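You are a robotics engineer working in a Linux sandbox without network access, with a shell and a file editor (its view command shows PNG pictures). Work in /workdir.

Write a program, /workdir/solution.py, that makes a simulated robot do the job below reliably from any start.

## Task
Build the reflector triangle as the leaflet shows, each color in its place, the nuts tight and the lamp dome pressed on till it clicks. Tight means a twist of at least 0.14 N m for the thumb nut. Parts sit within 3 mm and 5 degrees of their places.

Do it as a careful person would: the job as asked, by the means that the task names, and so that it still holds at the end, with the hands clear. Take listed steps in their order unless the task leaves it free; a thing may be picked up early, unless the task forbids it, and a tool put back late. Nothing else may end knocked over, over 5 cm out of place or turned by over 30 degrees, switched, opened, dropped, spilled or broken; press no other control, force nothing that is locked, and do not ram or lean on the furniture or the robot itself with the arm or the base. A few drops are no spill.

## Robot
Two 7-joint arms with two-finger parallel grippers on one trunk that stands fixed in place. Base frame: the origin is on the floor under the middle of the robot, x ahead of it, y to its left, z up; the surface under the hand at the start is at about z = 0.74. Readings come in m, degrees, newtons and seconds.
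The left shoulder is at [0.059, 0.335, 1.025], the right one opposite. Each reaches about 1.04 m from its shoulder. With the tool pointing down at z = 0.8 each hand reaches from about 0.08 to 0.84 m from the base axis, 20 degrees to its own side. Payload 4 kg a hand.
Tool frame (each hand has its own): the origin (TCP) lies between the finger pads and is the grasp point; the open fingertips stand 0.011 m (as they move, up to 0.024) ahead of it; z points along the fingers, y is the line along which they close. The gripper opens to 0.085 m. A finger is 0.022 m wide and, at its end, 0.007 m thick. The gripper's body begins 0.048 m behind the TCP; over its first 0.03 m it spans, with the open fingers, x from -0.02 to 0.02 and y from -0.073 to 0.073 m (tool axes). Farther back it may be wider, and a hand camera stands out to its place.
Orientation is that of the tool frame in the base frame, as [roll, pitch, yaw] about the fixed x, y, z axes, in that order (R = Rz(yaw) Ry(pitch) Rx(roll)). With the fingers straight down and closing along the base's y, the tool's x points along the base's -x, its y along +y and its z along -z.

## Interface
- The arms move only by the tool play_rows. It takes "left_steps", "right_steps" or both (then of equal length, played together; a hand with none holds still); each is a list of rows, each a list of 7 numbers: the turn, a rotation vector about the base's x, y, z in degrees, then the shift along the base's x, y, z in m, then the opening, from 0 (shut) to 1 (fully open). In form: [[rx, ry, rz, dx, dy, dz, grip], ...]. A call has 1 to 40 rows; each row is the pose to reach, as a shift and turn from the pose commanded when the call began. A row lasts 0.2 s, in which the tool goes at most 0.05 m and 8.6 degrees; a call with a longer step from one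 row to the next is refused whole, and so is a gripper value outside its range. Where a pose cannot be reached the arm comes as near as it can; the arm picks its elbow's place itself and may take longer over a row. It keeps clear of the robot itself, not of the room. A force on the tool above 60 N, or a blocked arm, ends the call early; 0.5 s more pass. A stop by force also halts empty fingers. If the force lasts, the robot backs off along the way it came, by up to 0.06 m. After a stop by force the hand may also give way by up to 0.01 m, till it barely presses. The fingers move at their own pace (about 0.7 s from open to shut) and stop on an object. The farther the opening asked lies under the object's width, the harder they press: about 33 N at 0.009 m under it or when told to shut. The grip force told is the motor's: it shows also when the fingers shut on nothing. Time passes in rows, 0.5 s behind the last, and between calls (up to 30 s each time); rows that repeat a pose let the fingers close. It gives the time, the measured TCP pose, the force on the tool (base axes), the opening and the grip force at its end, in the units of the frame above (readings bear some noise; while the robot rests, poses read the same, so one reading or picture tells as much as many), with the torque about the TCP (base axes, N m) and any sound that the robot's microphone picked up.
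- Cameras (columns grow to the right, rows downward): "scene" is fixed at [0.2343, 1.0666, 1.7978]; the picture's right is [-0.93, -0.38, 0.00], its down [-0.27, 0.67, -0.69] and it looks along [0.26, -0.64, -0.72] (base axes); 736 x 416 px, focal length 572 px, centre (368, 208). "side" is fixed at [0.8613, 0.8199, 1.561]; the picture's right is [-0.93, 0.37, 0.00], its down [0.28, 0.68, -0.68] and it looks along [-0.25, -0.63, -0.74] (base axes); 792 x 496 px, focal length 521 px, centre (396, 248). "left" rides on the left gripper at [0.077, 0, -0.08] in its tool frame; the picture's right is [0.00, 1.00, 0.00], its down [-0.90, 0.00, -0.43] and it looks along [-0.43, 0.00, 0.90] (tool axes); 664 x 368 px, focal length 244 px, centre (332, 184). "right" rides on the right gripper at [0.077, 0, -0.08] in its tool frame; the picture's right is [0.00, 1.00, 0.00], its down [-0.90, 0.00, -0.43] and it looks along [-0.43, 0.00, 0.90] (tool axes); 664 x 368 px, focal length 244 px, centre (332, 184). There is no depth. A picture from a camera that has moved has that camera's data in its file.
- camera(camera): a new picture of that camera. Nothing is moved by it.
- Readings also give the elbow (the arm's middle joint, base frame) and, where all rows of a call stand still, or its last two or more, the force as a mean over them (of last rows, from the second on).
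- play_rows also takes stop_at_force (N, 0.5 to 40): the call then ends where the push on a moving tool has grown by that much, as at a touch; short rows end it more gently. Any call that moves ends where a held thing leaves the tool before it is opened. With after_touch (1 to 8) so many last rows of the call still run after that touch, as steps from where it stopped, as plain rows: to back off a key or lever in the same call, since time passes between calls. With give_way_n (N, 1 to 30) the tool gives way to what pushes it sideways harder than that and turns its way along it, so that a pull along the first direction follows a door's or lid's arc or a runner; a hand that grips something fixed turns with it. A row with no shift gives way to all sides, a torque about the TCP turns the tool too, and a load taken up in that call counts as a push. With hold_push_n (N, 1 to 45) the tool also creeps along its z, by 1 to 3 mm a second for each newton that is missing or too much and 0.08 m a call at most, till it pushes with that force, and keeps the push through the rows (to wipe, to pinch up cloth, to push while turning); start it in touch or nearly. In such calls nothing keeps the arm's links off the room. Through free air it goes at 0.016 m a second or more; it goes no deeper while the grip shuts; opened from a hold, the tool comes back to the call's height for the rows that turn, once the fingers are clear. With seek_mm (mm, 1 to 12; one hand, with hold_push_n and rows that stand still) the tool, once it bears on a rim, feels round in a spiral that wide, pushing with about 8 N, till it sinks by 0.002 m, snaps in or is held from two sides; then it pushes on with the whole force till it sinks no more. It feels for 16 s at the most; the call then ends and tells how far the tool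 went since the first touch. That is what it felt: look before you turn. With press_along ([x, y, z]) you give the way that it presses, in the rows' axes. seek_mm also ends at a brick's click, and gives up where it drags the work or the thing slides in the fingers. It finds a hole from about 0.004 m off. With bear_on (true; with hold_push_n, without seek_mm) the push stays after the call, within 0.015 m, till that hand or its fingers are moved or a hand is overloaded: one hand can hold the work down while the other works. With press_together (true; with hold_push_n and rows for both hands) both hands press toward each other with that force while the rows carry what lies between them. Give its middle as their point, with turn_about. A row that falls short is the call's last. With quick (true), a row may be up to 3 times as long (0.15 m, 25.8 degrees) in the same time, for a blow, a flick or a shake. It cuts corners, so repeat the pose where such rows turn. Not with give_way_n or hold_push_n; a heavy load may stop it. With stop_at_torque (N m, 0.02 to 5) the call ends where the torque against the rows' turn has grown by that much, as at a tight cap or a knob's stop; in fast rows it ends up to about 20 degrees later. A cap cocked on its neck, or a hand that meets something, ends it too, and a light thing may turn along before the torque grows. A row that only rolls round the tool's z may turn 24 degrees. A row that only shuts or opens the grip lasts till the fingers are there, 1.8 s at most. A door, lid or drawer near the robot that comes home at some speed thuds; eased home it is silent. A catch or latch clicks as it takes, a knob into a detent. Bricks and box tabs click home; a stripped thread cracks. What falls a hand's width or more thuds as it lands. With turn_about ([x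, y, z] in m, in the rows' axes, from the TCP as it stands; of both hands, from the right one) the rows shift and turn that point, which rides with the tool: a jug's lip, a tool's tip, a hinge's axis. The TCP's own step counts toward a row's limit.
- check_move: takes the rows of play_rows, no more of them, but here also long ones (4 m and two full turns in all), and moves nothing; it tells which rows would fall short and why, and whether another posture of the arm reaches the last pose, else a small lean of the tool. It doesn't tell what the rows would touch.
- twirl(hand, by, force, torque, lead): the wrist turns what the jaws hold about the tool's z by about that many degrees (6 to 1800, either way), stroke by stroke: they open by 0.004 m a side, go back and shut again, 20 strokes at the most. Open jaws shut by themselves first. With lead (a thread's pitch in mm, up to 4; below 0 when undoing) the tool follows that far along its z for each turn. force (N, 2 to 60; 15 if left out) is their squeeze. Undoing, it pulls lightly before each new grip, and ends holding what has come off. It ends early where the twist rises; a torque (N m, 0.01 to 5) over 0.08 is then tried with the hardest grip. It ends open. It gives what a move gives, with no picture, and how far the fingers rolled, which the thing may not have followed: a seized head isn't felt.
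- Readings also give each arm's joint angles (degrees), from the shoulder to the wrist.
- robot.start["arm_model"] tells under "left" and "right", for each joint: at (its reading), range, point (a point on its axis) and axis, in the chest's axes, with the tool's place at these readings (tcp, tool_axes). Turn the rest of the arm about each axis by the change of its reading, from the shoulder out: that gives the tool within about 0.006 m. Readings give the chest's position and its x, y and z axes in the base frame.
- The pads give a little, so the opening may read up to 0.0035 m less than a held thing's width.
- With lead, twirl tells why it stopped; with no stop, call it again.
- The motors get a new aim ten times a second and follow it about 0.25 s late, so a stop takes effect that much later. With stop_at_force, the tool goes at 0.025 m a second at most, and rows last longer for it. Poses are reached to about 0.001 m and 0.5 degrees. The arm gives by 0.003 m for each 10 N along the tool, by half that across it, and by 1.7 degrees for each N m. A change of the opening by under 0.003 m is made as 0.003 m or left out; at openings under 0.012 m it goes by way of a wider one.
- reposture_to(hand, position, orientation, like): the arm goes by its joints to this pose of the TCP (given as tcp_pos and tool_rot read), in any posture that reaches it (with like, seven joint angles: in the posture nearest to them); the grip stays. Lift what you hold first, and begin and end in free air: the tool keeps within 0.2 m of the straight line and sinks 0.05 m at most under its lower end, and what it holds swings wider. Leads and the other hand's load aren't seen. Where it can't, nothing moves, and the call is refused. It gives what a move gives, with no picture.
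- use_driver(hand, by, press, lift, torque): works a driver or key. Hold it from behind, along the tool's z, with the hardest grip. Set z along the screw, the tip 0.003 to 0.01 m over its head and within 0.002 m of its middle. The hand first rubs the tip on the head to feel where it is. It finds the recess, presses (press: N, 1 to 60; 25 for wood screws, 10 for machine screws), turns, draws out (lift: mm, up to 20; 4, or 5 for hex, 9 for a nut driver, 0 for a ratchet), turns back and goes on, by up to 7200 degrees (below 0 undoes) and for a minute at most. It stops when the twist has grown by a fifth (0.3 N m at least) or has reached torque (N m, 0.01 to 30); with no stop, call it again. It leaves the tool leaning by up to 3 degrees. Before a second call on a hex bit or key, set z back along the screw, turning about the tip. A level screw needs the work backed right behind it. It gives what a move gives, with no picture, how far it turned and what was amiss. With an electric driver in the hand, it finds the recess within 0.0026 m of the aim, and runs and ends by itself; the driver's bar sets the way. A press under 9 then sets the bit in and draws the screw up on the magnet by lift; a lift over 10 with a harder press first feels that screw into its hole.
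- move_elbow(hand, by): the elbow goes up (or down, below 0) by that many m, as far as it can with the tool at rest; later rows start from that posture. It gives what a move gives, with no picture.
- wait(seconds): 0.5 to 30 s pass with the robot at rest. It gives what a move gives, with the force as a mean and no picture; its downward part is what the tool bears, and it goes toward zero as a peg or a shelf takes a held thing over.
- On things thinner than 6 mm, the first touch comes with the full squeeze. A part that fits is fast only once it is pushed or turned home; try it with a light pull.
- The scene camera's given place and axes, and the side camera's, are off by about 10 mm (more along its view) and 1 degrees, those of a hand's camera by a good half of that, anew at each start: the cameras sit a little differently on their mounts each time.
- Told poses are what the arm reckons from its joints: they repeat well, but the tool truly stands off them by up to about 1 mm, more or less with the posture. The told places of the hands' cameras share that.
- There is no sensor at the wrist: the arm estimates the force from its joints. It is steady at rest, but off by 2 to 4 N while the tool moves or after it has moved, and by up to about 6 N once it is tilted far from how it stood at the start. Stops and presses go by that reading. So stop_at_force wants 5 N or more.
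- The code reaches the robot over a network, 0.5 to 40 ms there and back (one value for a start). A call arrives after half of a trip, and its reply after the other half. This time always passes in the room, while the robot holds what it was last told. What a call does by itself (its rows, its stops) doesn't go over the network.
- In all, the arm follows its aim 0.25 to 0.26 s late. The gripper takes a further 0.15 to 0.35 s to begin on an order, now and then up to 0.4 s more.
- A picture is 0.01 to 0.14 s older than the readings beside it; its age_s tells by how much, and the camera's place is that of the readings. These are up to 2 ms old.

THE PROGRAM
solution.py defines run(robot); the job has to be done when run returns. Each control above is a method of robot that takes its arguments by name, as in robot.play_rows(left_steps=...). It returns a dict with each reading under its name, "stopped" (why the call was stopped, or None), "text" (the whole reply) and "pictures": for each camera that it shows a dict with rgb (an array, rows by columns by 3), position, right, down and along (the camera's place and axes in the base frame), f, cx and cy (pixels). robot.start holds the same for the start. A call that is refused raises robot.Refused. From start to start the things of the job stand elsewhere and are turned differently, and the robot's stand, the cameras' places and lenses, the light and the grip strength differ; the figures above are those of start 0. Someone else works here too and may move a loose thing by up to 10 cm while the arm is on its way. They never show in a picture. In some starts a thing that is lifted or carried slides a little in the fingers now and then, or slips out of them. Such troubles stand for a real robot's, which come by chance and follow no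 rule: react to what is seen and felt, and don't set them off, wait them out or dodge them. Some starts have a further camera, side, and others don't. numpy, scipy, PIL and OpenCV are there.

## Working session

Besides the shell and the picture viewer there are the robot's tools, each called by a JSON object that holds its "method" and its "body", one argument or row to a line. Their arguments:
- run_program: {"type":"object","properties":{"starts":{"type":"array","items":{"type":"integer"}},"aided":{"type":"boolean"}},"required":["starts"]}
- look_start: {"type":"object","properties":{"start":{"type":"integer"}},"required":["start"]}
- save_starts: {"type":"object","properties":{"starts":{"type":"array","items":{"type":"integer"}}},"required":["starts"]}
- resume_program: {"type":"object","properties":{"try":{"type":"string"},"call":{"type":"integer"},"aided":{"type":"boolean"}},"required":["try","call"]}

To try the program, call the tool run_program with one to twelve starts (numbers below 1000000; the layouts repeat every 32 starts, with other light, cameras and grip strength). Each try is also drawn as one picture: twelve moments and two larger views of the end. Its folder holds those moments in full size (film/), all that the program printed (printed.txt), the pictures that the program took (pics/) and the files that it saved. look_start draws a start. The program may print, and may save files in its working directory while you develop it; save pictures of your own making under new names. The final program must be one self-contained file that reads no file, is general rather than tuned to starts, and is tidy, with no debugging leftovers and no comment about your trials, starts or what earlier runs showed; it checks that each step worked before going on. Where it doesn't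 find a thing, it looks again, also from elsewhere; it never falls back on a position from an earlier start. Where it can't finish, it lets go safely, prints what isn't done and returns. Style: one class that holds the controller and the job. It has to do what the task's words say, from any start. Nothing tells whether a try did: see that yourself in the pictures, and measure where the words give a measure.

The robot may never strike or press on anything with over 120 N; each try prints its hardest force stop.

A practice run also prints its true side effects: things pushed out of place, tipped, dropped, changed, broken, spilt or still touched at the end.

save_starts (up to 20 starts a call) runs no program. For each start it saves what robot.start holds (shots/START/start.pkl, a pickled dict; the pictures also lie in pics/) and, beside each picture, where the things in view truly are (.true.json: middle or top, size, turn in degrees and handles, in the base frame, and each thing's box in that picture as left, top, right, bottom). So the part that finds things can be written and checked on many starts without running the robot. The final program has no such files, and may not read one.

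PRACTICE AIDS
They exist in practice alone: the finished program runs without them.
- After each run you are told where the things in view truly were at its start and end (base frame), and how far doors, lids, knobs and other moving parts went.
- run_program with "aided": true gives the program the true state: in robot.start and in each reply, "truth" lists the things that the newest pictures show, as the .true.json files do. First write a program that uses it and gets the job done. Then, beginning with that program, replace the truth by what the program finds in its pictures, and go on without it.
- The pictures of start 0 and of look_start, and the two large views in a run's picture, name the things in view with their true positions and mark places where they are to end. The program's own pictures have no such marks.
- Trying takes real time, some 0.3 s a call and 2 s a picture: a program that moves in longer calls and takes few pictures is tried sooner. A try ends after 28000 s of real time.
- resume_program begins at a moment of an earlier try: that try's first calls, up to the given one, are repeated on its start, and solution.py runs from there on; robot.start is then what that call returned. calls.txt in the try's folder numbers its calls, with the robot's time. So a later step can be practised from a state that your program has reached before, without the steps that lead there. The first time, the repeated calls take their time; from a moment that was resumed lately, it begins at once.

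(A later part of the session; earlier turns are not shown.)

View /workdir/runs/021_start98/film.png

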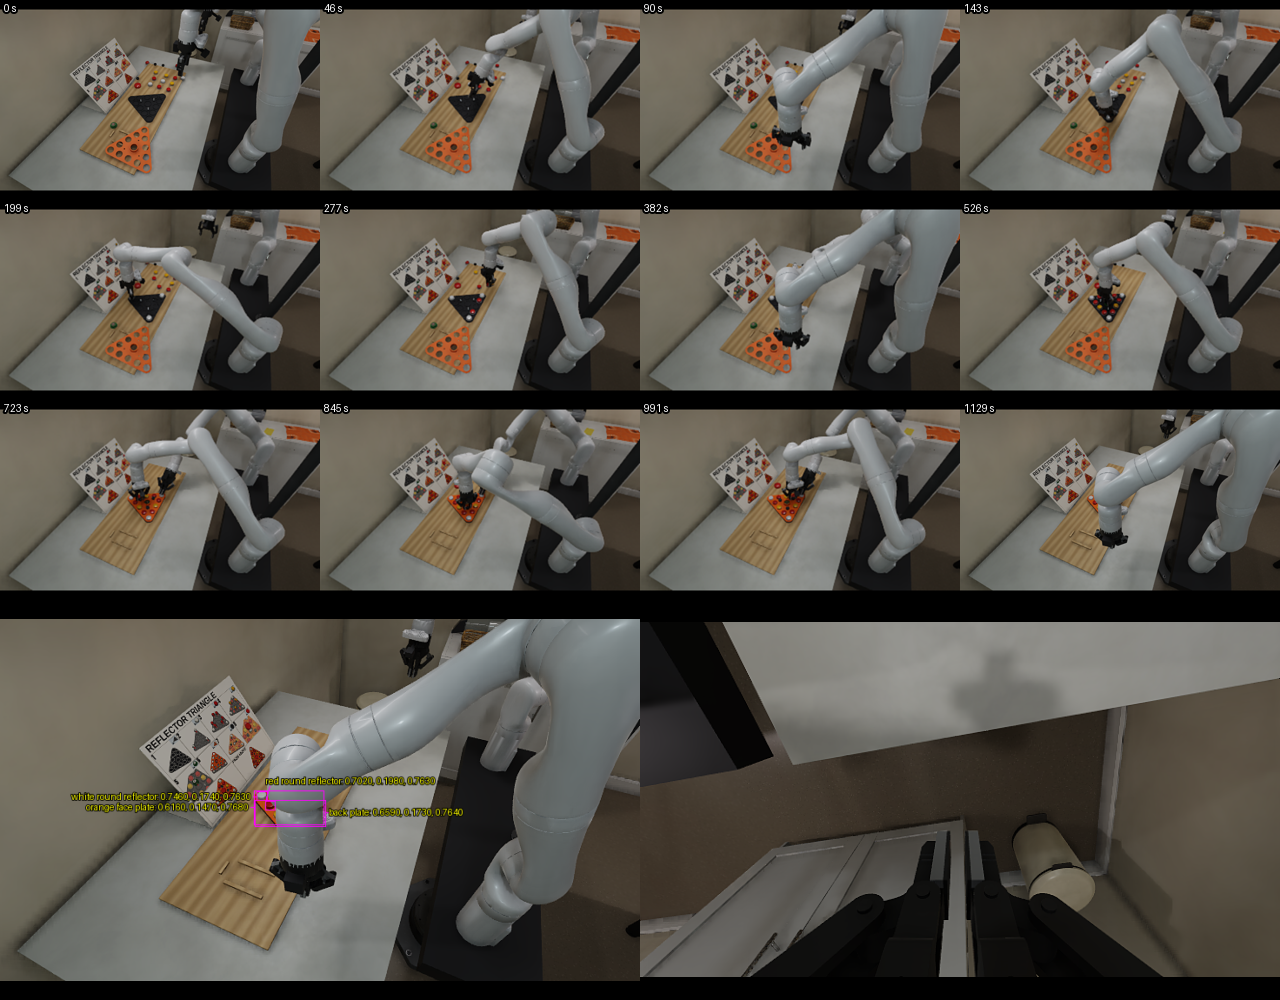

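```bash
cd /workdir; grep stroke runs/021_start81/log.txt | sed -n '11,25p' | cut -c12-190; echo; grep stroke runs/021_start98/log.txt | sed -n '13,16p' | cut -c12-190; grep -h "track_plate" runs/021_start81/log.txt | tail -n 11 | cut -c22-130;  grep -h "press\|snap" runs/021_start100/log.txt | sed -n '1,12p' | cut -c1-100; grep -h "press\|snap" runs/021_start100/log.txt | tail -n 8;  grep -h "press\|snap\|probe dome\|is_seated.*dome" runs/021_start98/log.txt runs/021_start99/log.txt;  grep -h "probe dome\|is_seated.*dome\|CHECK.*dome" runs/021_start100/log.txt
```

```text
172 0.1 915.0 [0.6259 0.0731 0.7972] [-179.4, 0.1, -40.3] T0 0.31 T 0.09 F [-0.1, 4.2, 0.6] [-2.0, 0.6, 18.1] 0.022 33.1
20 0.05 921.1 [0.6264 0.0723 0.7981] [179.7, 0.0, 111.8] T0 0.07 T 0.27 F [2.5, 1.4, 1.3] [-1.8, 0.5, 18.3] 0.0216 32.9
172 0.26 927.1 [0.6259 0.0731 0.7971] [-179.5, 0.1, -40.5] T0 0.08 T 0.0 F [1.3, 3.4, 0.6] [-2.1, 0.1, 18.4] 0.0216 32.5
20 0.04 934.5 [0.6265 0.0722 0.7971] [179.8, -0.3, 112.1] T0 0.36 T 0.25 F [2.9, 2.3, -0.4] [-2.0, 0.5, 18.1] 0.022 32.4
45 -0.04 939.5 [0.6261 0.0721 0.7983] [179.7, -0.1, 86.9] T0 0.12 T -0.1 F [0.5, 2.7, 1.8] [-1.8, 0.8, 17.9] 0.022 33.3
45 0.11 944.1 [0.6262 0.0717 0.7976] [179.9, 0.1, 86.9] T0 0.09 T -0.02 F [4.1, 1.9, -0.1] [-2.1, 0.5, 18.1] 0.0216 32.7
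20 0.06 949.5 [0.626  0.0735 0.7981] [179.7, -0.3, 112.3] T0 0.21 T 0.16 F [1.9, 3.8, 1.0] [-2.2, 0.3, 18.5] 0.0212 32.7
45 0.04 956.8 [0.6261 0.0722 0.7976] [180.0, -0.3, 87.2] T0 0.08 T 0.16 F [-0.1, 1.2, 1.2] [-1.8, 1.0, 17.6] 0.022 32.8
45 0.03 961.4 [0.6264 0.072  0.7974] [179.9, 0.0, 86.9] T0 0.01 T 0.24 F [0.8, 1.7, 0.9] [-2.2, 0.3, 18.5] 0.022 32.8
45 0.2 966.6 [0.6263 0.0723 0.7977] [-179.8, -0.2, 87.1] T0 0.2 T 0.28 F [0.4, 2.3, -0.1] [-2.0, 0.6, 18.1] 0.022 32.8
20 0.1 971.3 [0.6265 0.0728 0.7974] [-180.0, -0.2, 112.1] T0 0.15 T 0.22 F [1.8, 1.5, 1.3] [-2.2, 0.6, 18.0] 0.0216 32.2
172 0.05 1033.1 [0.6259 0.0751 0.7983] [-179.9, 0.0, -40.7] T0 0.25 T 0.02 F [-0.6, 2.8, -0.2] [-1.2, -2.2, 18.4] 0.0216 33.4
172 -0.12 1041.5 [0.6258 0.0751 0.7987] [-179.9, 0.1, -40.4] T0 0.28 T -0.01 F [0.7, 1.9, 0.1] [-1.4, -1.4, 17.9] 0.0216 32.9
172 0.12 1049.9 [0.626  0.0752 0.7983] [-179.9, 0.2, -40.6] T0 0.03 T 0.18 F [0.5, 2.7, 0.5] [-1.2, -0.9, 17.5] 0.0216 33.0
20 0.14 1056.0 [0.6266 0.0761 0.798 ] [179.6, -0.1, 111.9] T0 0.14 T 0.14 F [3.2, 1.7, 0.9] [-1.5, -1.1, 18.3] 0.0216 33.0

20 0.0 784.4 [0.6772 0.1717 0.7976] [179.7, 0.0, 112.4] T0 -0.14 T -0.12 F [3.0, 0.4, -0.5] [0.1, 0.7, 17.6] 0.0216 40.9
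45 0.01 789.2 [0.6772 0.1721 0.7974] [179.8, -0.2, 87.2] T0 -0.11 T -0.11 F [2.0, 2.5, -0.3] [0.2, 0.8, 17.5] 0.0221 41.1
45 0.24 794.0 [0.677  0.172  0.7972] [-180.0, -0.2, 87.7] T0 -0.07 T 0.24 F [0.9, 0.9, -0.7] [0.3, 0.9, 17.4] 0.0213 41.1
20 0.32 798.3 [0.677  0.1726 0.7975] [179.7, -0.3, 112.8] T0 -0.09 T 0.19 F [2.3, 1.6, -0.6] [0.1, 1.0, 16.9] 0.0213 40.5
#125 fitted face[0.5775, 0.0701, 0.7639] t0.1 sc0.00 su0.96 moved [0.1, 0.5, 0.3] yaw -0.07
#126 fitted face[0.5774, 0.0722, 0.7625] t0.1 sc0.00 su0.96 moved [-0.1, 2.1, -1.1] yaw -0.16
#127 fitted face[0.5778, 0.0715, 0.7639] t0.0 sc0.00 su0.92 moved [0.3, -0.7, 0.3] yaw -0.10
#129 fitted face[0.577, 0.0732, 0.7639] t0.1 sc0.00 su1.00 moved [-0.8, 1.7, 0.3] yaw -0.40
#130 fitted face[0.5767, 0.0751, 0.7625] t0.1 sc0.00 su0.97 moved [-0.3, 1.9, -1.1] yaw -0.53
#131 fitted face[0.577, 0.0741, 0.7639] t0.0 sc0.00 su0.93 moved [0.4, -1.0, 0.3] yaw -0.48
#132 fitted face[0.5781, 0.075, 0.7637] t0.0 sc0.00 su1.00 moved [1.1, 0.9, 0.1] yaw -1.12
#133 fitted face[0.5767, 0.0768, 0.7637] t0.0 sc0.00 su0.87 moved [-1.4, 1.7, 0.1] yaw -0.33
#135 fitted face[0.5755, 0.0774, 0.7639] t0.1 sc0.00 su1.00 moved [-1.2, 0.6, 0.3] yaw 0.34
#136 fitted face[0.575, 0.0797, 0.7625] t0.1 sc0.00 su0.98 moved [-0.5, 2.3, -1.1] yaw 0.20
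#137 fitted face[0.5758, 0.0784, 0.7637] t0.0 sc0.00 su0.81 moved [0.7, -1.3, 0.1] yaw 0.25
    press [0.5737 0.1777 0.8292] [0.1, 0.5, -1.3]
    touch in press_dome [0.5772 0.1738 0.8219] [0.0, 1.2, -0.3]
    press [0.5775 0.1737 0.8216] [-1.2, 1.6, 4.9]
    press [0.5775 0.1737 0.8215] [-1.4, 2.4, 9.5]
    press [0.5775 0.1737 0.8214] [-3.0, 3.0, 14.4]
    press [0.5777 0.1736 0.8213] [-4.8, 3.5, 19.8]
    press [0.5778 0.1735 0.8212] [-5.8, 3.9, 23.1]
    press [0.5779 0.1735 0.8211] [-7.5, 4.5, 28.2]
    press [0.578  0.1735 0.8211] [-8.6, 3.9, 32.9]
    press [0.5781 0.1735 0.821 ] [-10.4, 4.5, 37.9]
    press [0.5782 0.1734 0.821 ] [-12.1, 5.0, 43.0]
    press [0.5784 0.1733 0.8209] [-13.9, 5.7, 48.0]
    press [0.5875 0.1702 0.8203] [0.1, 0.7, 6.3]
    press [0.5934 0.2034 0.8902] [1.0, 1.0, -1.9]
    touch in press_dome [0.5879 0.1697 0.8151] [-0.2, 1.4, 0.7]
    press [0.5881 0.1697 0.815 ] [-0.8, 0.5, 4.4]
    press [0.5881 0.1696 0.8148] [-1.4, 1.2, 8.9]
    HEARD : snap 1216.1
    press [0.5878 0.1694 0.8138] [-3.5, 2.0, 12.7]
    press [0.5874 0.1695 0.841 ] [0.7, 1.0, -1.4]
    probe dome 6 True at [-0.1, -0.0, 4.3] tool [-0.1, 0.1] w 0.0487 [1.2, -0.2, -0.2]
    probe dome 8 True at [0.5, -0.0, 3.6] tool [0.2, -0.4] w 0.0487 [0.3, 0.8, 0.5]
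    probe dome 10 False at [0.6, -1.3, 1.1] tool [1.4, 0.1] w 0.0487 [-1.6, -0.7, 6.7]
    fit[is_seated] #120 dome[0.6308, 0.1738, 0.7708] t0.1 sc0.00 su0.56 moved [0.0, 0.3, 0.1] score 0.28 tool [-0.2, -0.1, -0.1]
    press [0.6265 0.1793 0.829 ] [0.7, -2.1, -2.5]
    touch in press_dome [0.6311 0.173  0.8208] [1.2, 0.9, 0.8]
    press [0.6309 0.1732 0.8178] [0.3, -0.3, 0.5]
    press [0.631  0.1736 0.8157] [0.8, -0.4, 2.7]
    press [0.6313 0.1735 0.8156] [-0.1, 0.0, 6.2]
    press [0.6314 0.1733 0.8155] [-1.3, 0.5, 10.9]
    press [0.6315 0.1732 0.8154] [-3.0, 1.2, 15.5]
    press [0.6315 0.1732 0.8153] [-4.4, 1.9, 19.7]
    HEARD : snap 1125.0
    press [0.6313 0.1733 0.8142] [-7.0, 2.6, 23.0]
    press [0.6306 0.1729 0.8346] [1.0, -0.1, -1.6]
    probe dome 6 True at [0.3, 0.1, -0.1] tool [-0.2, -0.2] w 0.0489 [0.1, 1.0, 2.4]
    fit[is_seated] #132 dome[0.5774, 0.2766, 0.7697] t0.1 sc0.00 su0.71 moved [0.1, -0.5, 0.1] score 0.40 tool [0.4, -0.3, -0.1]
    press [0.577  0.2768 0.8273] [1.1, 1.1, 1.0]
    touch in press_dome [0.5778 0.2764 0.8154] [0.1, 1.0, 1.4]
    press [0.5782 0.2763 0.8152] [-0.7, 1.0, 6.1]
    press [0.5783 0.2764 0.8148] [-1.5, 0.5, 11.0]
    HEARD : snap 1173.5
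    press [0.5778 0.2764 0.8137] [-3.5, 0.7, 15.3]
    press [0.578  0.2764 0.8404] [0.4, 1.6, -0.2]
    CHECK #116 dome tool [-2.7, -0.2, 2.2] t0.2 su [0.56, 0.7, 0.59, 0.68, 0.55]
    probe dome 6 True at [0.3, 0.2, 2.5] tool [-0.0, -0.4] w 0.0484 [0.0, 1.3, 1.2]
    fit[is_seated] #117 dome[0.5771, 0.1737, 0.7706] t0.1 sc0.00 su0.67 moved [0.7, -0.1, 0.0] score 0.41 tool [0.4, -0.5, 0.0]
```

```bash
cd /workdir; wc -l src/*.py; ls runs | tail -20
```

```text
tools/build.py dev STOPKIND MAXTROUBLES [rundir clock] | final ; src/dev.py wrapper logs to log.txt, rec.pkl(meta+snapshots)
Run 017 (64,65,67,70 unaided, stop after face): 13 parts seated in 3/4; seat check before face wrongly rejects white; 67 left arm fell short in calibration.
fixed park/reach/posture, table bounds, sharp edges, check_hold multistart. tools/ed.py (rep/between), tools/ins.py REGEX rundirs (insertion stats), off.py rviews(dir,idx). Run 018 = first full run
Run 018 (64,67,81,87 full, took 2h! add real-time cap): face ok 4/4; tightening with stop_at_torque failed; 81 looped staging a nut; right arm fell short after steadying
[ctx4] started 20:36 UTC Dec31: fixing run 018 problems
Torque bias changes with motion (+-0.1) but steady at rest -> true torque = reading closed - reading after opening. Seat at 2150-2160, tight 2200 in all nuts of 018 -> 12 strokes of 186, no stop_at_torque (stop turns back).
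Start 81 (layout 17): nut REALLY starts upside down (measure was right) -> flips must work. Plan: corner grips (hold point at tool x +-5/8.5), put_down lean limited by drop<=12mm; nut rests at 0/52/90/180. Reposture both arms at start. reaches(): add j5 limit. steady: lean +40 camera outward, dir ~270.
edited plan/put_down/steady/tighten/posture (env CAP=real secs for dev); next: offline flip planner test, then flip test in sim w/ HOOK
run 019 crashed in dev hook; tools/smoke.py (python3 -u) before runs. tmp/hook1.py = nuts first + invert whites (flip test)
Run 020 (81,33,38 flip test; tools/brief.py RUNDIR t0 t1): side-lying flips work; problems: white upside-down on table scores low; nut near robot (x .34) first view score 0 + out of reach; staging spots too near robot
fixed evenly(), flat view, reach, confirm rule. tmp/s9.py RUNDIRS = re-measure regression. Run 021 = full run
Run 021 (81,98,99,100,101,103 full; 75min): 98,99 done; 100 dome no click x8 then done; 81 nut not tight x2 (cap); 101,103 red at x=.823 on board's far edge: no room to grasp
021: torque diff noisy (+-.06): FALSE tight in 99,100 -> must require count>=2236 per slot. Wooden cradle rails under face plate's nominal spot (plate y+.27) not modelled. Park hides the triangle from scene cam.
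  174 src/a.py
  334 src/b.py
  114 src/c.py
   33 src/collect.py
  347 src/d.py
   79 src/dev.py
  450 src/e.py
 1531 total
017_start65
017_start67
017_start70
018_start64
018_start67
018_start81
018_start87
019_start33
019_start38
019_start55
019_start81
020_start33
020_start38
020_start81
021_start100
021_start101
021_start103
021_start81
021_start98
021_start99
```

```bash
cd /workdir; cat src/e.py
```

```text
    # ------------------------------------------------------------ choosing how to hold a part

    def best_pose(self, hand, frame, lean, offset, opening, points, twist):
        """Of the tool poses round a frame's axis that have its origin at `offset`, the one with most room and
        the least turn from this twist of the wrist. None if there is none."""
        options = []
        for yaw in range(0, 360, 10):
            axes = frame.axes @ tool_axes(yaw, lean)
            position = frame.origin - axes @ offset
            room = self.reaches(hand, position, axes) and self.room(position, axes, opening, points)
            if room > 0.7 * MM:
                merit = (60 * min(room / MM, 6) - abs(self.twist(hand, position, axes) - twist)
                         - 300 * axes[2, 2] - 600 * abs(axes[2, 1]))
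                options.append((merit, (position, axes)))
        return max(options, key=lambda option: option[0])[1] if options else None

    def plan(self, part, slots):
        """A grasp of the part and, if that hand can bring it there as it holds it, a slot and the pose at it.
        A part that lies on its side or top is taken so that putting it down turns it as far as can be."""
        shape, points, fallback = PARTS[part.kind], self.obstacles(part), None
        if tilt(part) < 65:
            choices = [[0, -10, -20, 10, 20, -35, 35]]
        else:
            choices = sorted(([side * (tilt(part) - less)] for less in (45, 38, 25, 0) for side in (-1, 1)),
                             key=lambda leans: abs(leans[0] - np.clip(leans[0], *LEAN_LIMITS)) // 5)
        for leans, (aside, higher, spare) in product(choices, MM * np.array(PAD_SPOTS)):
            for hand, lean in product((self.hand, OTHER[self.hand]), leans):
                direct = abs(lean) <= 20 and abs(aside) < 0.006
                opening = (shape.width if direct else max(shape.width, 2 * shape.radius)) + spare
                spot = [aside, 0, PADS + higher + direct * 0.008 * abs(heading(lean)[1])]
                offset = spot - shape.hold * tool_axes(0, lean)[2]
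                pose = self.best_pose(hand, part, lean, offset, opening, points, self.wrist_twist(hand))
                if not pose:
                    continue
                grasp = SimpleNamespace(hand=hand, pose=pose, opening=opening, slot=None, end=None)
                fallback = fallback or grasp
                for slot in slots if direct else ():
                    end = self.best_pose(hand, self.place(slot), lean, offset, shape.width + 0.008, points,
                                         self.twist(hand, *pose))
                    if end:
                        grasp.slot, grasp.end = slot, end
                        return grasp
            if fallback:
                return fallback
        raise RuntimeError(f"there is no room to grasp the {part.kind} part")

    # ------------------------------------------------------------ picking up and putting down

    def nearest_hand(self, point):
        distance = {hand: norm((point - self.shoulder[hand])[:2]) for hand in SIDE}
        return "left" if distance["left"] < max(0.79, distance["right"]) else "right"

    def choose(self, kind, count):
        """The part of this kind to take next: a sure one, first any that lies on the back plate."""
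        def likeliest():
            return sorted((part for part in self.loose if part.kind == kind), key=lambda part: -part.score)[:count]

        if not likeliest() or self.failures % 3 == 2 and likeliest()[0].score < 0.5:
            self.survey()
        parts = sorted(likeliest(), key=lambda part: (part.score < 0.3, beyond(self.plate, part.origin) > 0.02,
                                                      self.nearest_hand(part.origin) != self.hand))
        if not parts:
            raise RuntimeError(f"no {kind} part is to be seen")
        return parts[self.failures // 2 % len(parts)]

    def inspect(self, part):
        """Looks at a loose part from two sides. Returns the pictures, and the part as it really lies."""
        self.use(self.nearest_hand(part.origin))
        self.opening[self.hand] = 0.07
        twist = np.clip(self.wrist_twist(self.hand), 60, 300) + 50 * (self.failures % 3 - 1) * (self.failures > 1)
        like = tool_axes(bearing(part.origin - self.shoulder[self.hand]) + twist)
        inward = np.sign(dot(like[:, 1], part.origin - self.shoulder[self.hand]))
        self.forget(part)
        views = [self.look_at(middle(part), [0.03, 0.06 * inward, 0.1], like)]
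        self.update(views[0])
        near = [other for other in self.loose if other.kind == part.kind and norm(middle(other) - middle(part)) < 0.04]
        part = max(near, key=lambda other: other.score, default=part)
        views.append(self.look_at(middle(part), [0.01, -0.025 * inward, 0.085], self.pose()[1]))
        return views, self.confirm(views, part)

    def forget(self, part):
        self.loose = [other for other in self.loose if other is not part]

    def confirm(self, views, part):
        self.forget(part)
        found = measure(views, part, self.ground)
        scores = [score([view], found) for view in views]
        if found.score + found.support < 0.92 or scores[-1] < 0.15 or np.ptp(scores) > 0.55:
            raise RuntimeError(f"the {part.kind} part is not where it was seen")
        if any(norm(body.origin - found.origin) < 0.008 for body in self.fitted() if body.kind == found.kind):
            raise RuntimeError(f"that {part.kind} part is fitted already")
        self.loose = [other for other in self.loose if not overlap(found, other)] + [found]
        return found

    def pick_up(self, part, slots):
        """Takes a loose part. Returns the grasp that it is held with."""
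        views, part = self.inspect(part)
        for _ in range(3):
            grasp, planned = self.plan(part, slots), part
            position, axes = grasp.pose
            self.use(grasp.hand)
            self.opening[self.hand] = grasp.opening
            self.travel(position - 0.03 * axes[:, 2], axes)
            views.append(self.look())
            part = self.confirm(views, part)
            moved = middle(part) - middle(planned)
            if norm(moved) < 0.002 and angle(part.axes[:, 2], planned.axes[:, 2]) < 6:
                break
        else:
            raise RuntimeError(f"it is not clear how the {part.kind} part lies")
        shape = PARTS[part.kind]
        self.close_on(part, (position + moved, axes), grasp.opening, shape.width, shape.width if grasp.slot else 2 * shape.radius)
        return grasp

    def close_on(self, body, pose, opening, *widths):
        """From just over a body: goes to the pose, grips, checks the width between the pads and lifts."""
        position, axes = pose
        if norm(turn_vector(self.pose()[1] @ axes.T)) > 1.5 or opening != self.opening[self.hand]:
            self.opening[self.hand] = opening
            self.go((position - 0.03 * axes[:, 2], axes))
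        self.shift(position - self.pose()[0], 0.005, stop_at_force=10)
        if norm(position - self.pose()[0]) > 0.004:
            raise RuntimeError(f"the fingers met something on their way to the {body.kind} part")
        self.grip(0.0)
        if not min(widths) - 0.003 < self.width() < max(widths) + 0.003:
            raise RuntimeError(f"the fingers did not close on the {body.kind} part")
        self.forget(body)
        self.hold(body)
        self.held.origin[1] = 0.0
        self.held.axes = swing(self.held.axes[:, 2], unit(self.held.axes[:, 2] * [1, 0, 1])) @ self.held.axes
        self.rise()

    def put_down(self):
        """Sets the held part on a clear spot near the left hand, as upright as the wrist allows. One that
        cannot be turned far enough to right itself is left upside down, with room for a better grasp."""
        def fall(lean):
            up = tool_axes(0, lean)[2]
            return max((surface(self.held) @ up).min() - (box_corners(hand_boxes(opening)) @ up).min() + 0.0015, 0)

        kind, axis, opening = self.held.kind, self.held.axes[:, 2], self.width() + 0.026
        gripped = bearing(-axis[[2, 0]])
        lean = np.clip(gripped, *LEAN_LIMITS)
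        enough = 0.05 if abs(gripped) < 40 else 0.07
        if abs(gripped - lean) > 68:
            lean, enough = np.clip(gripped - 180 * np.sign(gripped), *LEAN_LIMITS), 0.11
        while fall(lean) > 0.012:
            lean *= 0.98
        axis = tool_axes(0, lean) @ axis
        height = axis[2] * PARTS[kind].height / 2 - lowest(kind, axis) + fall(lean)
        points = self.obstacles()
        spots = grid(np.arange(self.board[0, 0] - 0.08, self.board[1, 0], 0.015),
                     np.arange(self.board[0, 1], self.board[1, 1], 0.015), [self.level]).reshape(-1, 3)
        spots[:, 2] = self.ground(spots)
        space = cKDTree(points[:, :2]).query(spots[:, :2])[0]
        cost = norm(spots - self.pose()[0]) + norm(spots - self.plate.origin)
        cost += 0.3 * (spots[:, 2] < self.board[0, 2]) - 8 * np.minimum(space, enough)
        usable = (space > 0.04) & (abs(norm((spots - self.shoulder["left"])[:, :2]) - 0.55) < 0.2)
        for spot in spots[usable][np.argsort(cost[usable])]:
            pose = self.best_pose(self.hand, thing(kind, spot + UP * height), lean, middle(self.held), opening,
                                  points, self.wrist_twist(self.hand))
            if pose:
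                self.travel(pose[0] + 0.012 * UP, pose[1])
                self.creep(-UP * (0.012 if fall(lean) else 0.016))
                part = self.in_hand()
                part.score, self.held = 1.0, None
                self.loose.append(part)
                self.grip(opening - 0.008)
                return self.release()
        raise RuntimeError(f"there is no room to put the {kind} part down")

    # ------------------------------------------------------------ fitting

    def check_hold(self, view):
        """Sees how the held part sits in the fingers."""
        expected = self.in_hand()
        options = []
        for slide in ((0, 0, 0), (0, 0, 4), (3, 0, 2), (-3, 0, 2), (0, 0, 8)):
            guess = thing(expected.kind, expected.origin + self.pose()[1] @ slide * MM, expected.axes)
            found = fit([view], guess, (2, 2, 2, 4, 4, 4) if any(slide) else (1.5, 1.5, 1.5, 1.5, 1.5, 1.5), (3, 2, 1.5, 1.5))
            options.append((found.support + 0.5 * score([view], found) - 0.1 * any(slide), found))
        found = max(options, key=lambda option: option[0])[1]
        if found.support < 0.4 or tilt(found) > 7:
            raise RuntimeError(f"the {found.kind} part has slid in the fingers")
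        self.hold(found)

    def feel_in(self, slot):
        """Lowers the held part into its slot. Where it lands on the rim, the next try goes to the spot that
        is then the likeliest; the hand camera is least sure along its own line of sight."""
        place = self.place(slot).origin + MM * UP
        offsets = grid(np.arange(-4, 4.1, 0.25) * MM, np.arange(-4, 4.1, 0.25) * MM, [0.0])[:, :, 0]
        axes = self.pose()[1]
        belief = (1 + (offsets @ axes[:, 0] / 0.0017) ** 2 + (offsets @ axes[:, 1] / 0.0012) ** 2) ** -3
        rims = []
        for _ in range(12 if self.held.support > 0.75 or slot.kind == "dome" else 5):
            best = ndimage.gaussian_filter(belief, 2.5 * slot.play / MM).argmax()
            height = max(rims + [slot.depth]) + 0.002
            if rims:
                self.shift(UP * (height - rims[-1]))
            self.steer(self.held.origin, place + offsets.reshape(-1, 3)[best] + UP * height, 0.4 * slot.play)
            for force in (6, 8, 10):
                self.creep(-UP * (height + 0.005), force)
                before, reached = height, self.in_hand().origin - place
                height = reached[2]
                if height < max(min(slot.depth / 2, 0.003), np.median(rims or [0]) - slot.depth + MM):
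                    return
                if abs(height - slot.depth) < 0.0012 or before - height < 0.0005:
                    break
            if height > slot.depth + 0.006:
                break
            belief *= 1 - 0.9 * np.exp(-(norm((offsets - reached)[..., :2]) / slot.play) ** 4)
            rims.append(height)
        raise RuntimeError(f"the {slot.kind} part does not go in")

    def is_seated(self, view, slot):
        found = fit([view], self.place(slot), (2, 2, 0.3, 0, 0, 0))
        return norm(found.origin - self.place(slot).origin) < 0.003 and score([view], found) > 0.1

    def fit_part(self, kind):
        slots = [slot for slot in self.slots if slot.kind == kind and not slot.filled]
        part = self.choose(kind, len(slots))
        slots.sort(key=lambda slot: norm(self.place(slot).origin - self.shoulder[self.nearest_hand(part.origin)]))
        grasp = self.pick_up(part, slots)
        if not grasp.slot:
            return self.put_down()
        self.travel(at_height(grasp.end[0], self.clear_height()), grasp.end[1])
        view = self.look()
        self.check_hold(view)
        if not self.track_plate(view):
            raise RuntimeError("the back plate is not where it was")
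        self.feel_in(grasp.slot)
        self.release()
        view = self.look()
        self.track_plate(view)
        if not self.is_seated(view, grasp.slot):
            raise RuntimeError(f"the {kind} part does not sit in its place")
        grasp.slot.filled = True

    def find_face(self, axes):
        """Measures the loose face plate from above. Returns the pose that grips its collar so that the tool
        has about these axes once the plate lies on the studs."""
        for offset, slack in (([0.04, 0, 0.17], 15), ([0.0, 0, 0.075], 3)):
            view = self.look_at(self.face.origin, offset, axes if slack > 3 else pose[1])
            guesses = [self.face] + [search_plate([view], "face", self.level + lift) for lift in (0.006, 0.025)]
            found = max((fit([view], guess, (slack, slack, slack, 4, 4, 4), (8, 5, 3, 2, 1.5)) for guess in guesses),
                        key=lambda face: face.support)
            if found.support < 0.5:
                self.survey()
                raise RuntimeError("the face plate is not where it was seen")
            self.face = found
            grips = [found.axes @ turn(UP * third) @ self.plate.axes.T @ axes for third in (0, 120, 240)]
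            poses = [(found.origin + found.axes[:, 2] * (COLLAR.hold + PADS), grip) for grip in grips]
            pose = min(poses, key=lambda pose: abs(self.twist(self.hand, *pose) - 180))
        return pose

    def fit_face(self):
        slot = next(slot for slot in self.slots if slot.kind == "face")
        self.use("left")
        self.opening["left"] = FULL_OPENING
        axes = tool_axes(bearing(self.plate.origin - self.shoulder["left"]) + 180)
        view = self.look_at(self.plate.origin, [-0.02, 0, 0.22], axes)
        if not self.track_plate(view):
            raise RuntimeError("the back plate is not where it was")
        for other in self.slots:
            if other.filled and in_sight(view, surface(self.place(other))).all():
                other.filled = score([view], self.place(other)) > 0
        if not all(other.filled for other in self.slots[:len(SEATS) + 1]):
            raise RuntimeError("a part has left its seat")
        self.travel(at_height(self.plate.origin, self.clear_height()), axes)
        if not self.track_plate(self.look()):
            raise RuntimeError("the back plate is not where it was")
        pose = self.find_face(axes)
        self.close_on(self.face, pose, 0.06, COLLAR.width)
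        self.travel(at_height(self.plate.origin, self.clear_height() + 0.004), axes)
        found = fit([self.look()], self.in_hand(), (3, 3, 3, 3, 3, 3), (10, 5, 3, 2, 1.5))
        if found.support < 0.5 or tilt(found) > 8:
            raise RuntimeError("the face plate has slid in the fingers")
        self.hold(found)
        aim = self.plate.axes @ turn(UP * 120 * round(bearing(found.axes[:, 0] @ self.plate.axes) / 120))
        self.go((self.pose()[0], aim @ self.held.axes.T))
        self.feel_in(slot)
        self.release()
        slot.filled, self.face = True, None

    def put_face_back(self):
        home, face = self.face_home, self.in_hand()
        yaw = (bearing(home.axes[:, 0]) - bearing(face.axes[:, 0]) + 60) % 120 - 60
        axes = turn(UP * yaw) @ swing(face.axes[:, 2], UP) @ self.pose()[1]
        self.travel(at_height(home.origin - axes @ self.held.origin, self.clear_height() + 0.004), axes)
        self.creep(-UP * 0.05)
        self.face = self.in_hand()
        self.release()

    # ------------------------------------------------------------ fastening

    def steady(self):
        """Leaves the right hand pressing on the nearest corner, so that the nuts cannot turn the triangle."""
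        self.use("right")
        self.find_plate()
        corner = min((part for part in self.fitted() if part.kind == "white"),
                     key=lambda part: norm(part.origin - self.shoulder["right"]))
        self.steadied = bearing(corner.origin - self.plate.origin) % 360
        axes = tool_axes(self.steadied + 196, 40)
        self.opening["right"] = 0.008
        position = corner.origin + UP * PARTS["white"].height - axes @ [0.011, 0, fingertip(0.008)]
        self.travel(position + 0.012 * UP, axes)
        if not self.creep(-UP * 0.02):
            raise RuntimeError("the right hand did not meet the triangle's corner")
        self.play([self.row()] * 5, hold_push_n=18, press_along=[0, 0, -1], bear_on=True)
        self.hand = "left"

    def stop_steadying(self):
        if self.steadied is not None:
            if self.hand == "left":
                self.use("right")
            self.steadied = None
            self.use("left")

    def stroke(self, degrees):
        """Grips the nut, turns it, lets go and turns back. Returns the twist that letting go took off the wrist;
        unlike the reading itself, this difference is free of the joints' friction."""
        self.grip(0.0)
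        if abs(self.width() - PARTS["nut"].width) > 0.003:
            raise RuntimeError("there is no nut between the fingers")
        self.roll(-degrees)
        loaded = self.now["left_torque"][2]
        self.grip(0.028)
        twist = loaded - self.now["left_torque"][2]
        self.roll(degrees)
        return twist

    def tighten(self, slot):
        """Runs a nut down, with the camera turned away from the steadying hand, until it has twice withstood
        the hardest grip."""
        if self.steadied is None:
            self.steady()
        yaw = min(bearing(self.place(slot).origin - self.shoulder["left"]) + 348, self.steadied + STROKE - 100)
        self.opening["left"] = 0.028
        self.travel(at_height(self.place(slot).origin, self.clear_height()), tool_axes(yaw))
        view = self.look()
        if not self.track_plate(view):
            raise RuntimeError("the triangle is not where it was")
        stud = self.place(slot).origin
        slot.filled = max(score([view], thing("nut", stud - UP * down)) for down in (0, 0.003, 0.006)) > 0.1
        if not slot.filled:
            raise RuntimeError("a nut has left its stud")
        twist = 0.0
        for count in range(STROKES + 8):
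            self.steer(0 * UP, at_height(stud, self.level + 0.0435), 0.8 * MM)
            resisted = twist > 0.08
            twist = self.stroke(20 if resisted else STROKE if count < STROKES else 45)
            slot.fast = resisted and twist > 0.1
            if slot.fast:
                return self.rise()
        raise RuntimeError("a nut does not get tight")

    def press_dome(self, slot):
        """Pushes on the dome's top with shut fingers, harder and harder until it clicks."""
        self.use("left")
        top = thing("dome", self.place(slot).origin + UP * PARTS["dome"].height)
        pose = self.best_pose("left", top, 0, UP * (fingertip(0.006) + 0.012), 0.006, self.obstacles(), self.wrist_twist("left"))
        if not pose:
            raise RuntimeError("the dome is out of reach")
        self.shift(UP * max(pose[0][2] - self.pose()[0][2], 0))
        self.grip(0.0)
        self.travel(*pose)
        rest = self.now["left_ft_force"][2]
        self.creep(-UP * 0.02)
        for _ in range(16):
            if self.clicked or self.now["left_ft_force"][2] - rest > 50:
                break
            self.shift(-UP * 0.003, 0.002)
        self.shift(UP * (pose[0][2] - self.pose()[0][2] + 0.02))
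        if not self.clicked:
            raise RuntimeError("the dome did not click")
        slot.fast = True

    # ------------------------------------------------------------ the whole job

    def let_go(self):
        """Frees the working hand. What it still holds is put down, if need be just where it is."""
        self.wait()
        if self.held and self.width() > 0.008:
            try:
                return self.put_face_back() if self.held.kind == "face" else self.put_down()
            except (RuntimeError, self.robot.Refused):
                self.creep(-UP * 0.08)
        self.release()

    def recover(self):
        spot = self.pose()[0]
        self.let_go()
        self.mend_posture()
        self.stop_steadying()
        self.upset = False
        if self.board is not None:
            self.opening[self.hand] = FULL_OPENING
            self.update(self.look_down(*spot[:2], 0.2))
            self.update(self.find_plate())

    def next_step(self):
        """Does the next thing that the job needs. Returns False once there is none."""
        empty = [slot for slot in self.slots if not slot.filled]
        slack = [slot for slot in self.slots if not slot.fast]
        if len(self.mount) < 2:
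            self.calibrate("left" if "right" in self.mount else "right")
        elif self.board is None:
            self.survey()
        elif empty and empty[0].kind == "face":
            self.fit_face()
        elif empty and empty[0].kind != "dome":
            self.fit_part(empty[0].kind)
        elif slack and slack[0].kind == "nut":
            self.tighten(slack[0])
        elif empty:
            self.stop_steadying()
            self.clicked = False
            self.fit_part("dome")
        elif slack:
            self.press_dome(slack[0])
        return bool(empty or slack)

    def build(self):
        for _ in range(120):
            try:
                if self.upset:
                    self.recover()
                if self.failures >= 12 or not self.next_step():
                    break
                self.failures = 0
            except (RuntimeError, self.robot.Refused) as trouble:
                print(f"Looking again: {trouble}.")
                self.failures += 1
                self.upset = True
        self.finish()

    def finish(self):
        """Takes the hands clear and tells what is not done."""
        for step in ([self.let_go] if self.upset else []) + [self.stop_steadying, self.park]:
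            try:
                step()
            except (RuntimeError, self.robot.Refused) as trouble:
                print(f"While clearing the hands: {trouble}.")
        undone = [f"{slot.kind} ({'not fast' if slot.filled else 'not fitted'})"
                  for slot in self.slots if not (slot.filled and slot.fast)]
        print("Not done: " + ", ".join(undone) + "." if undone else "The reflector triangle is built.")


def run(robot):
    TriangleBuilder(robot).build()
```

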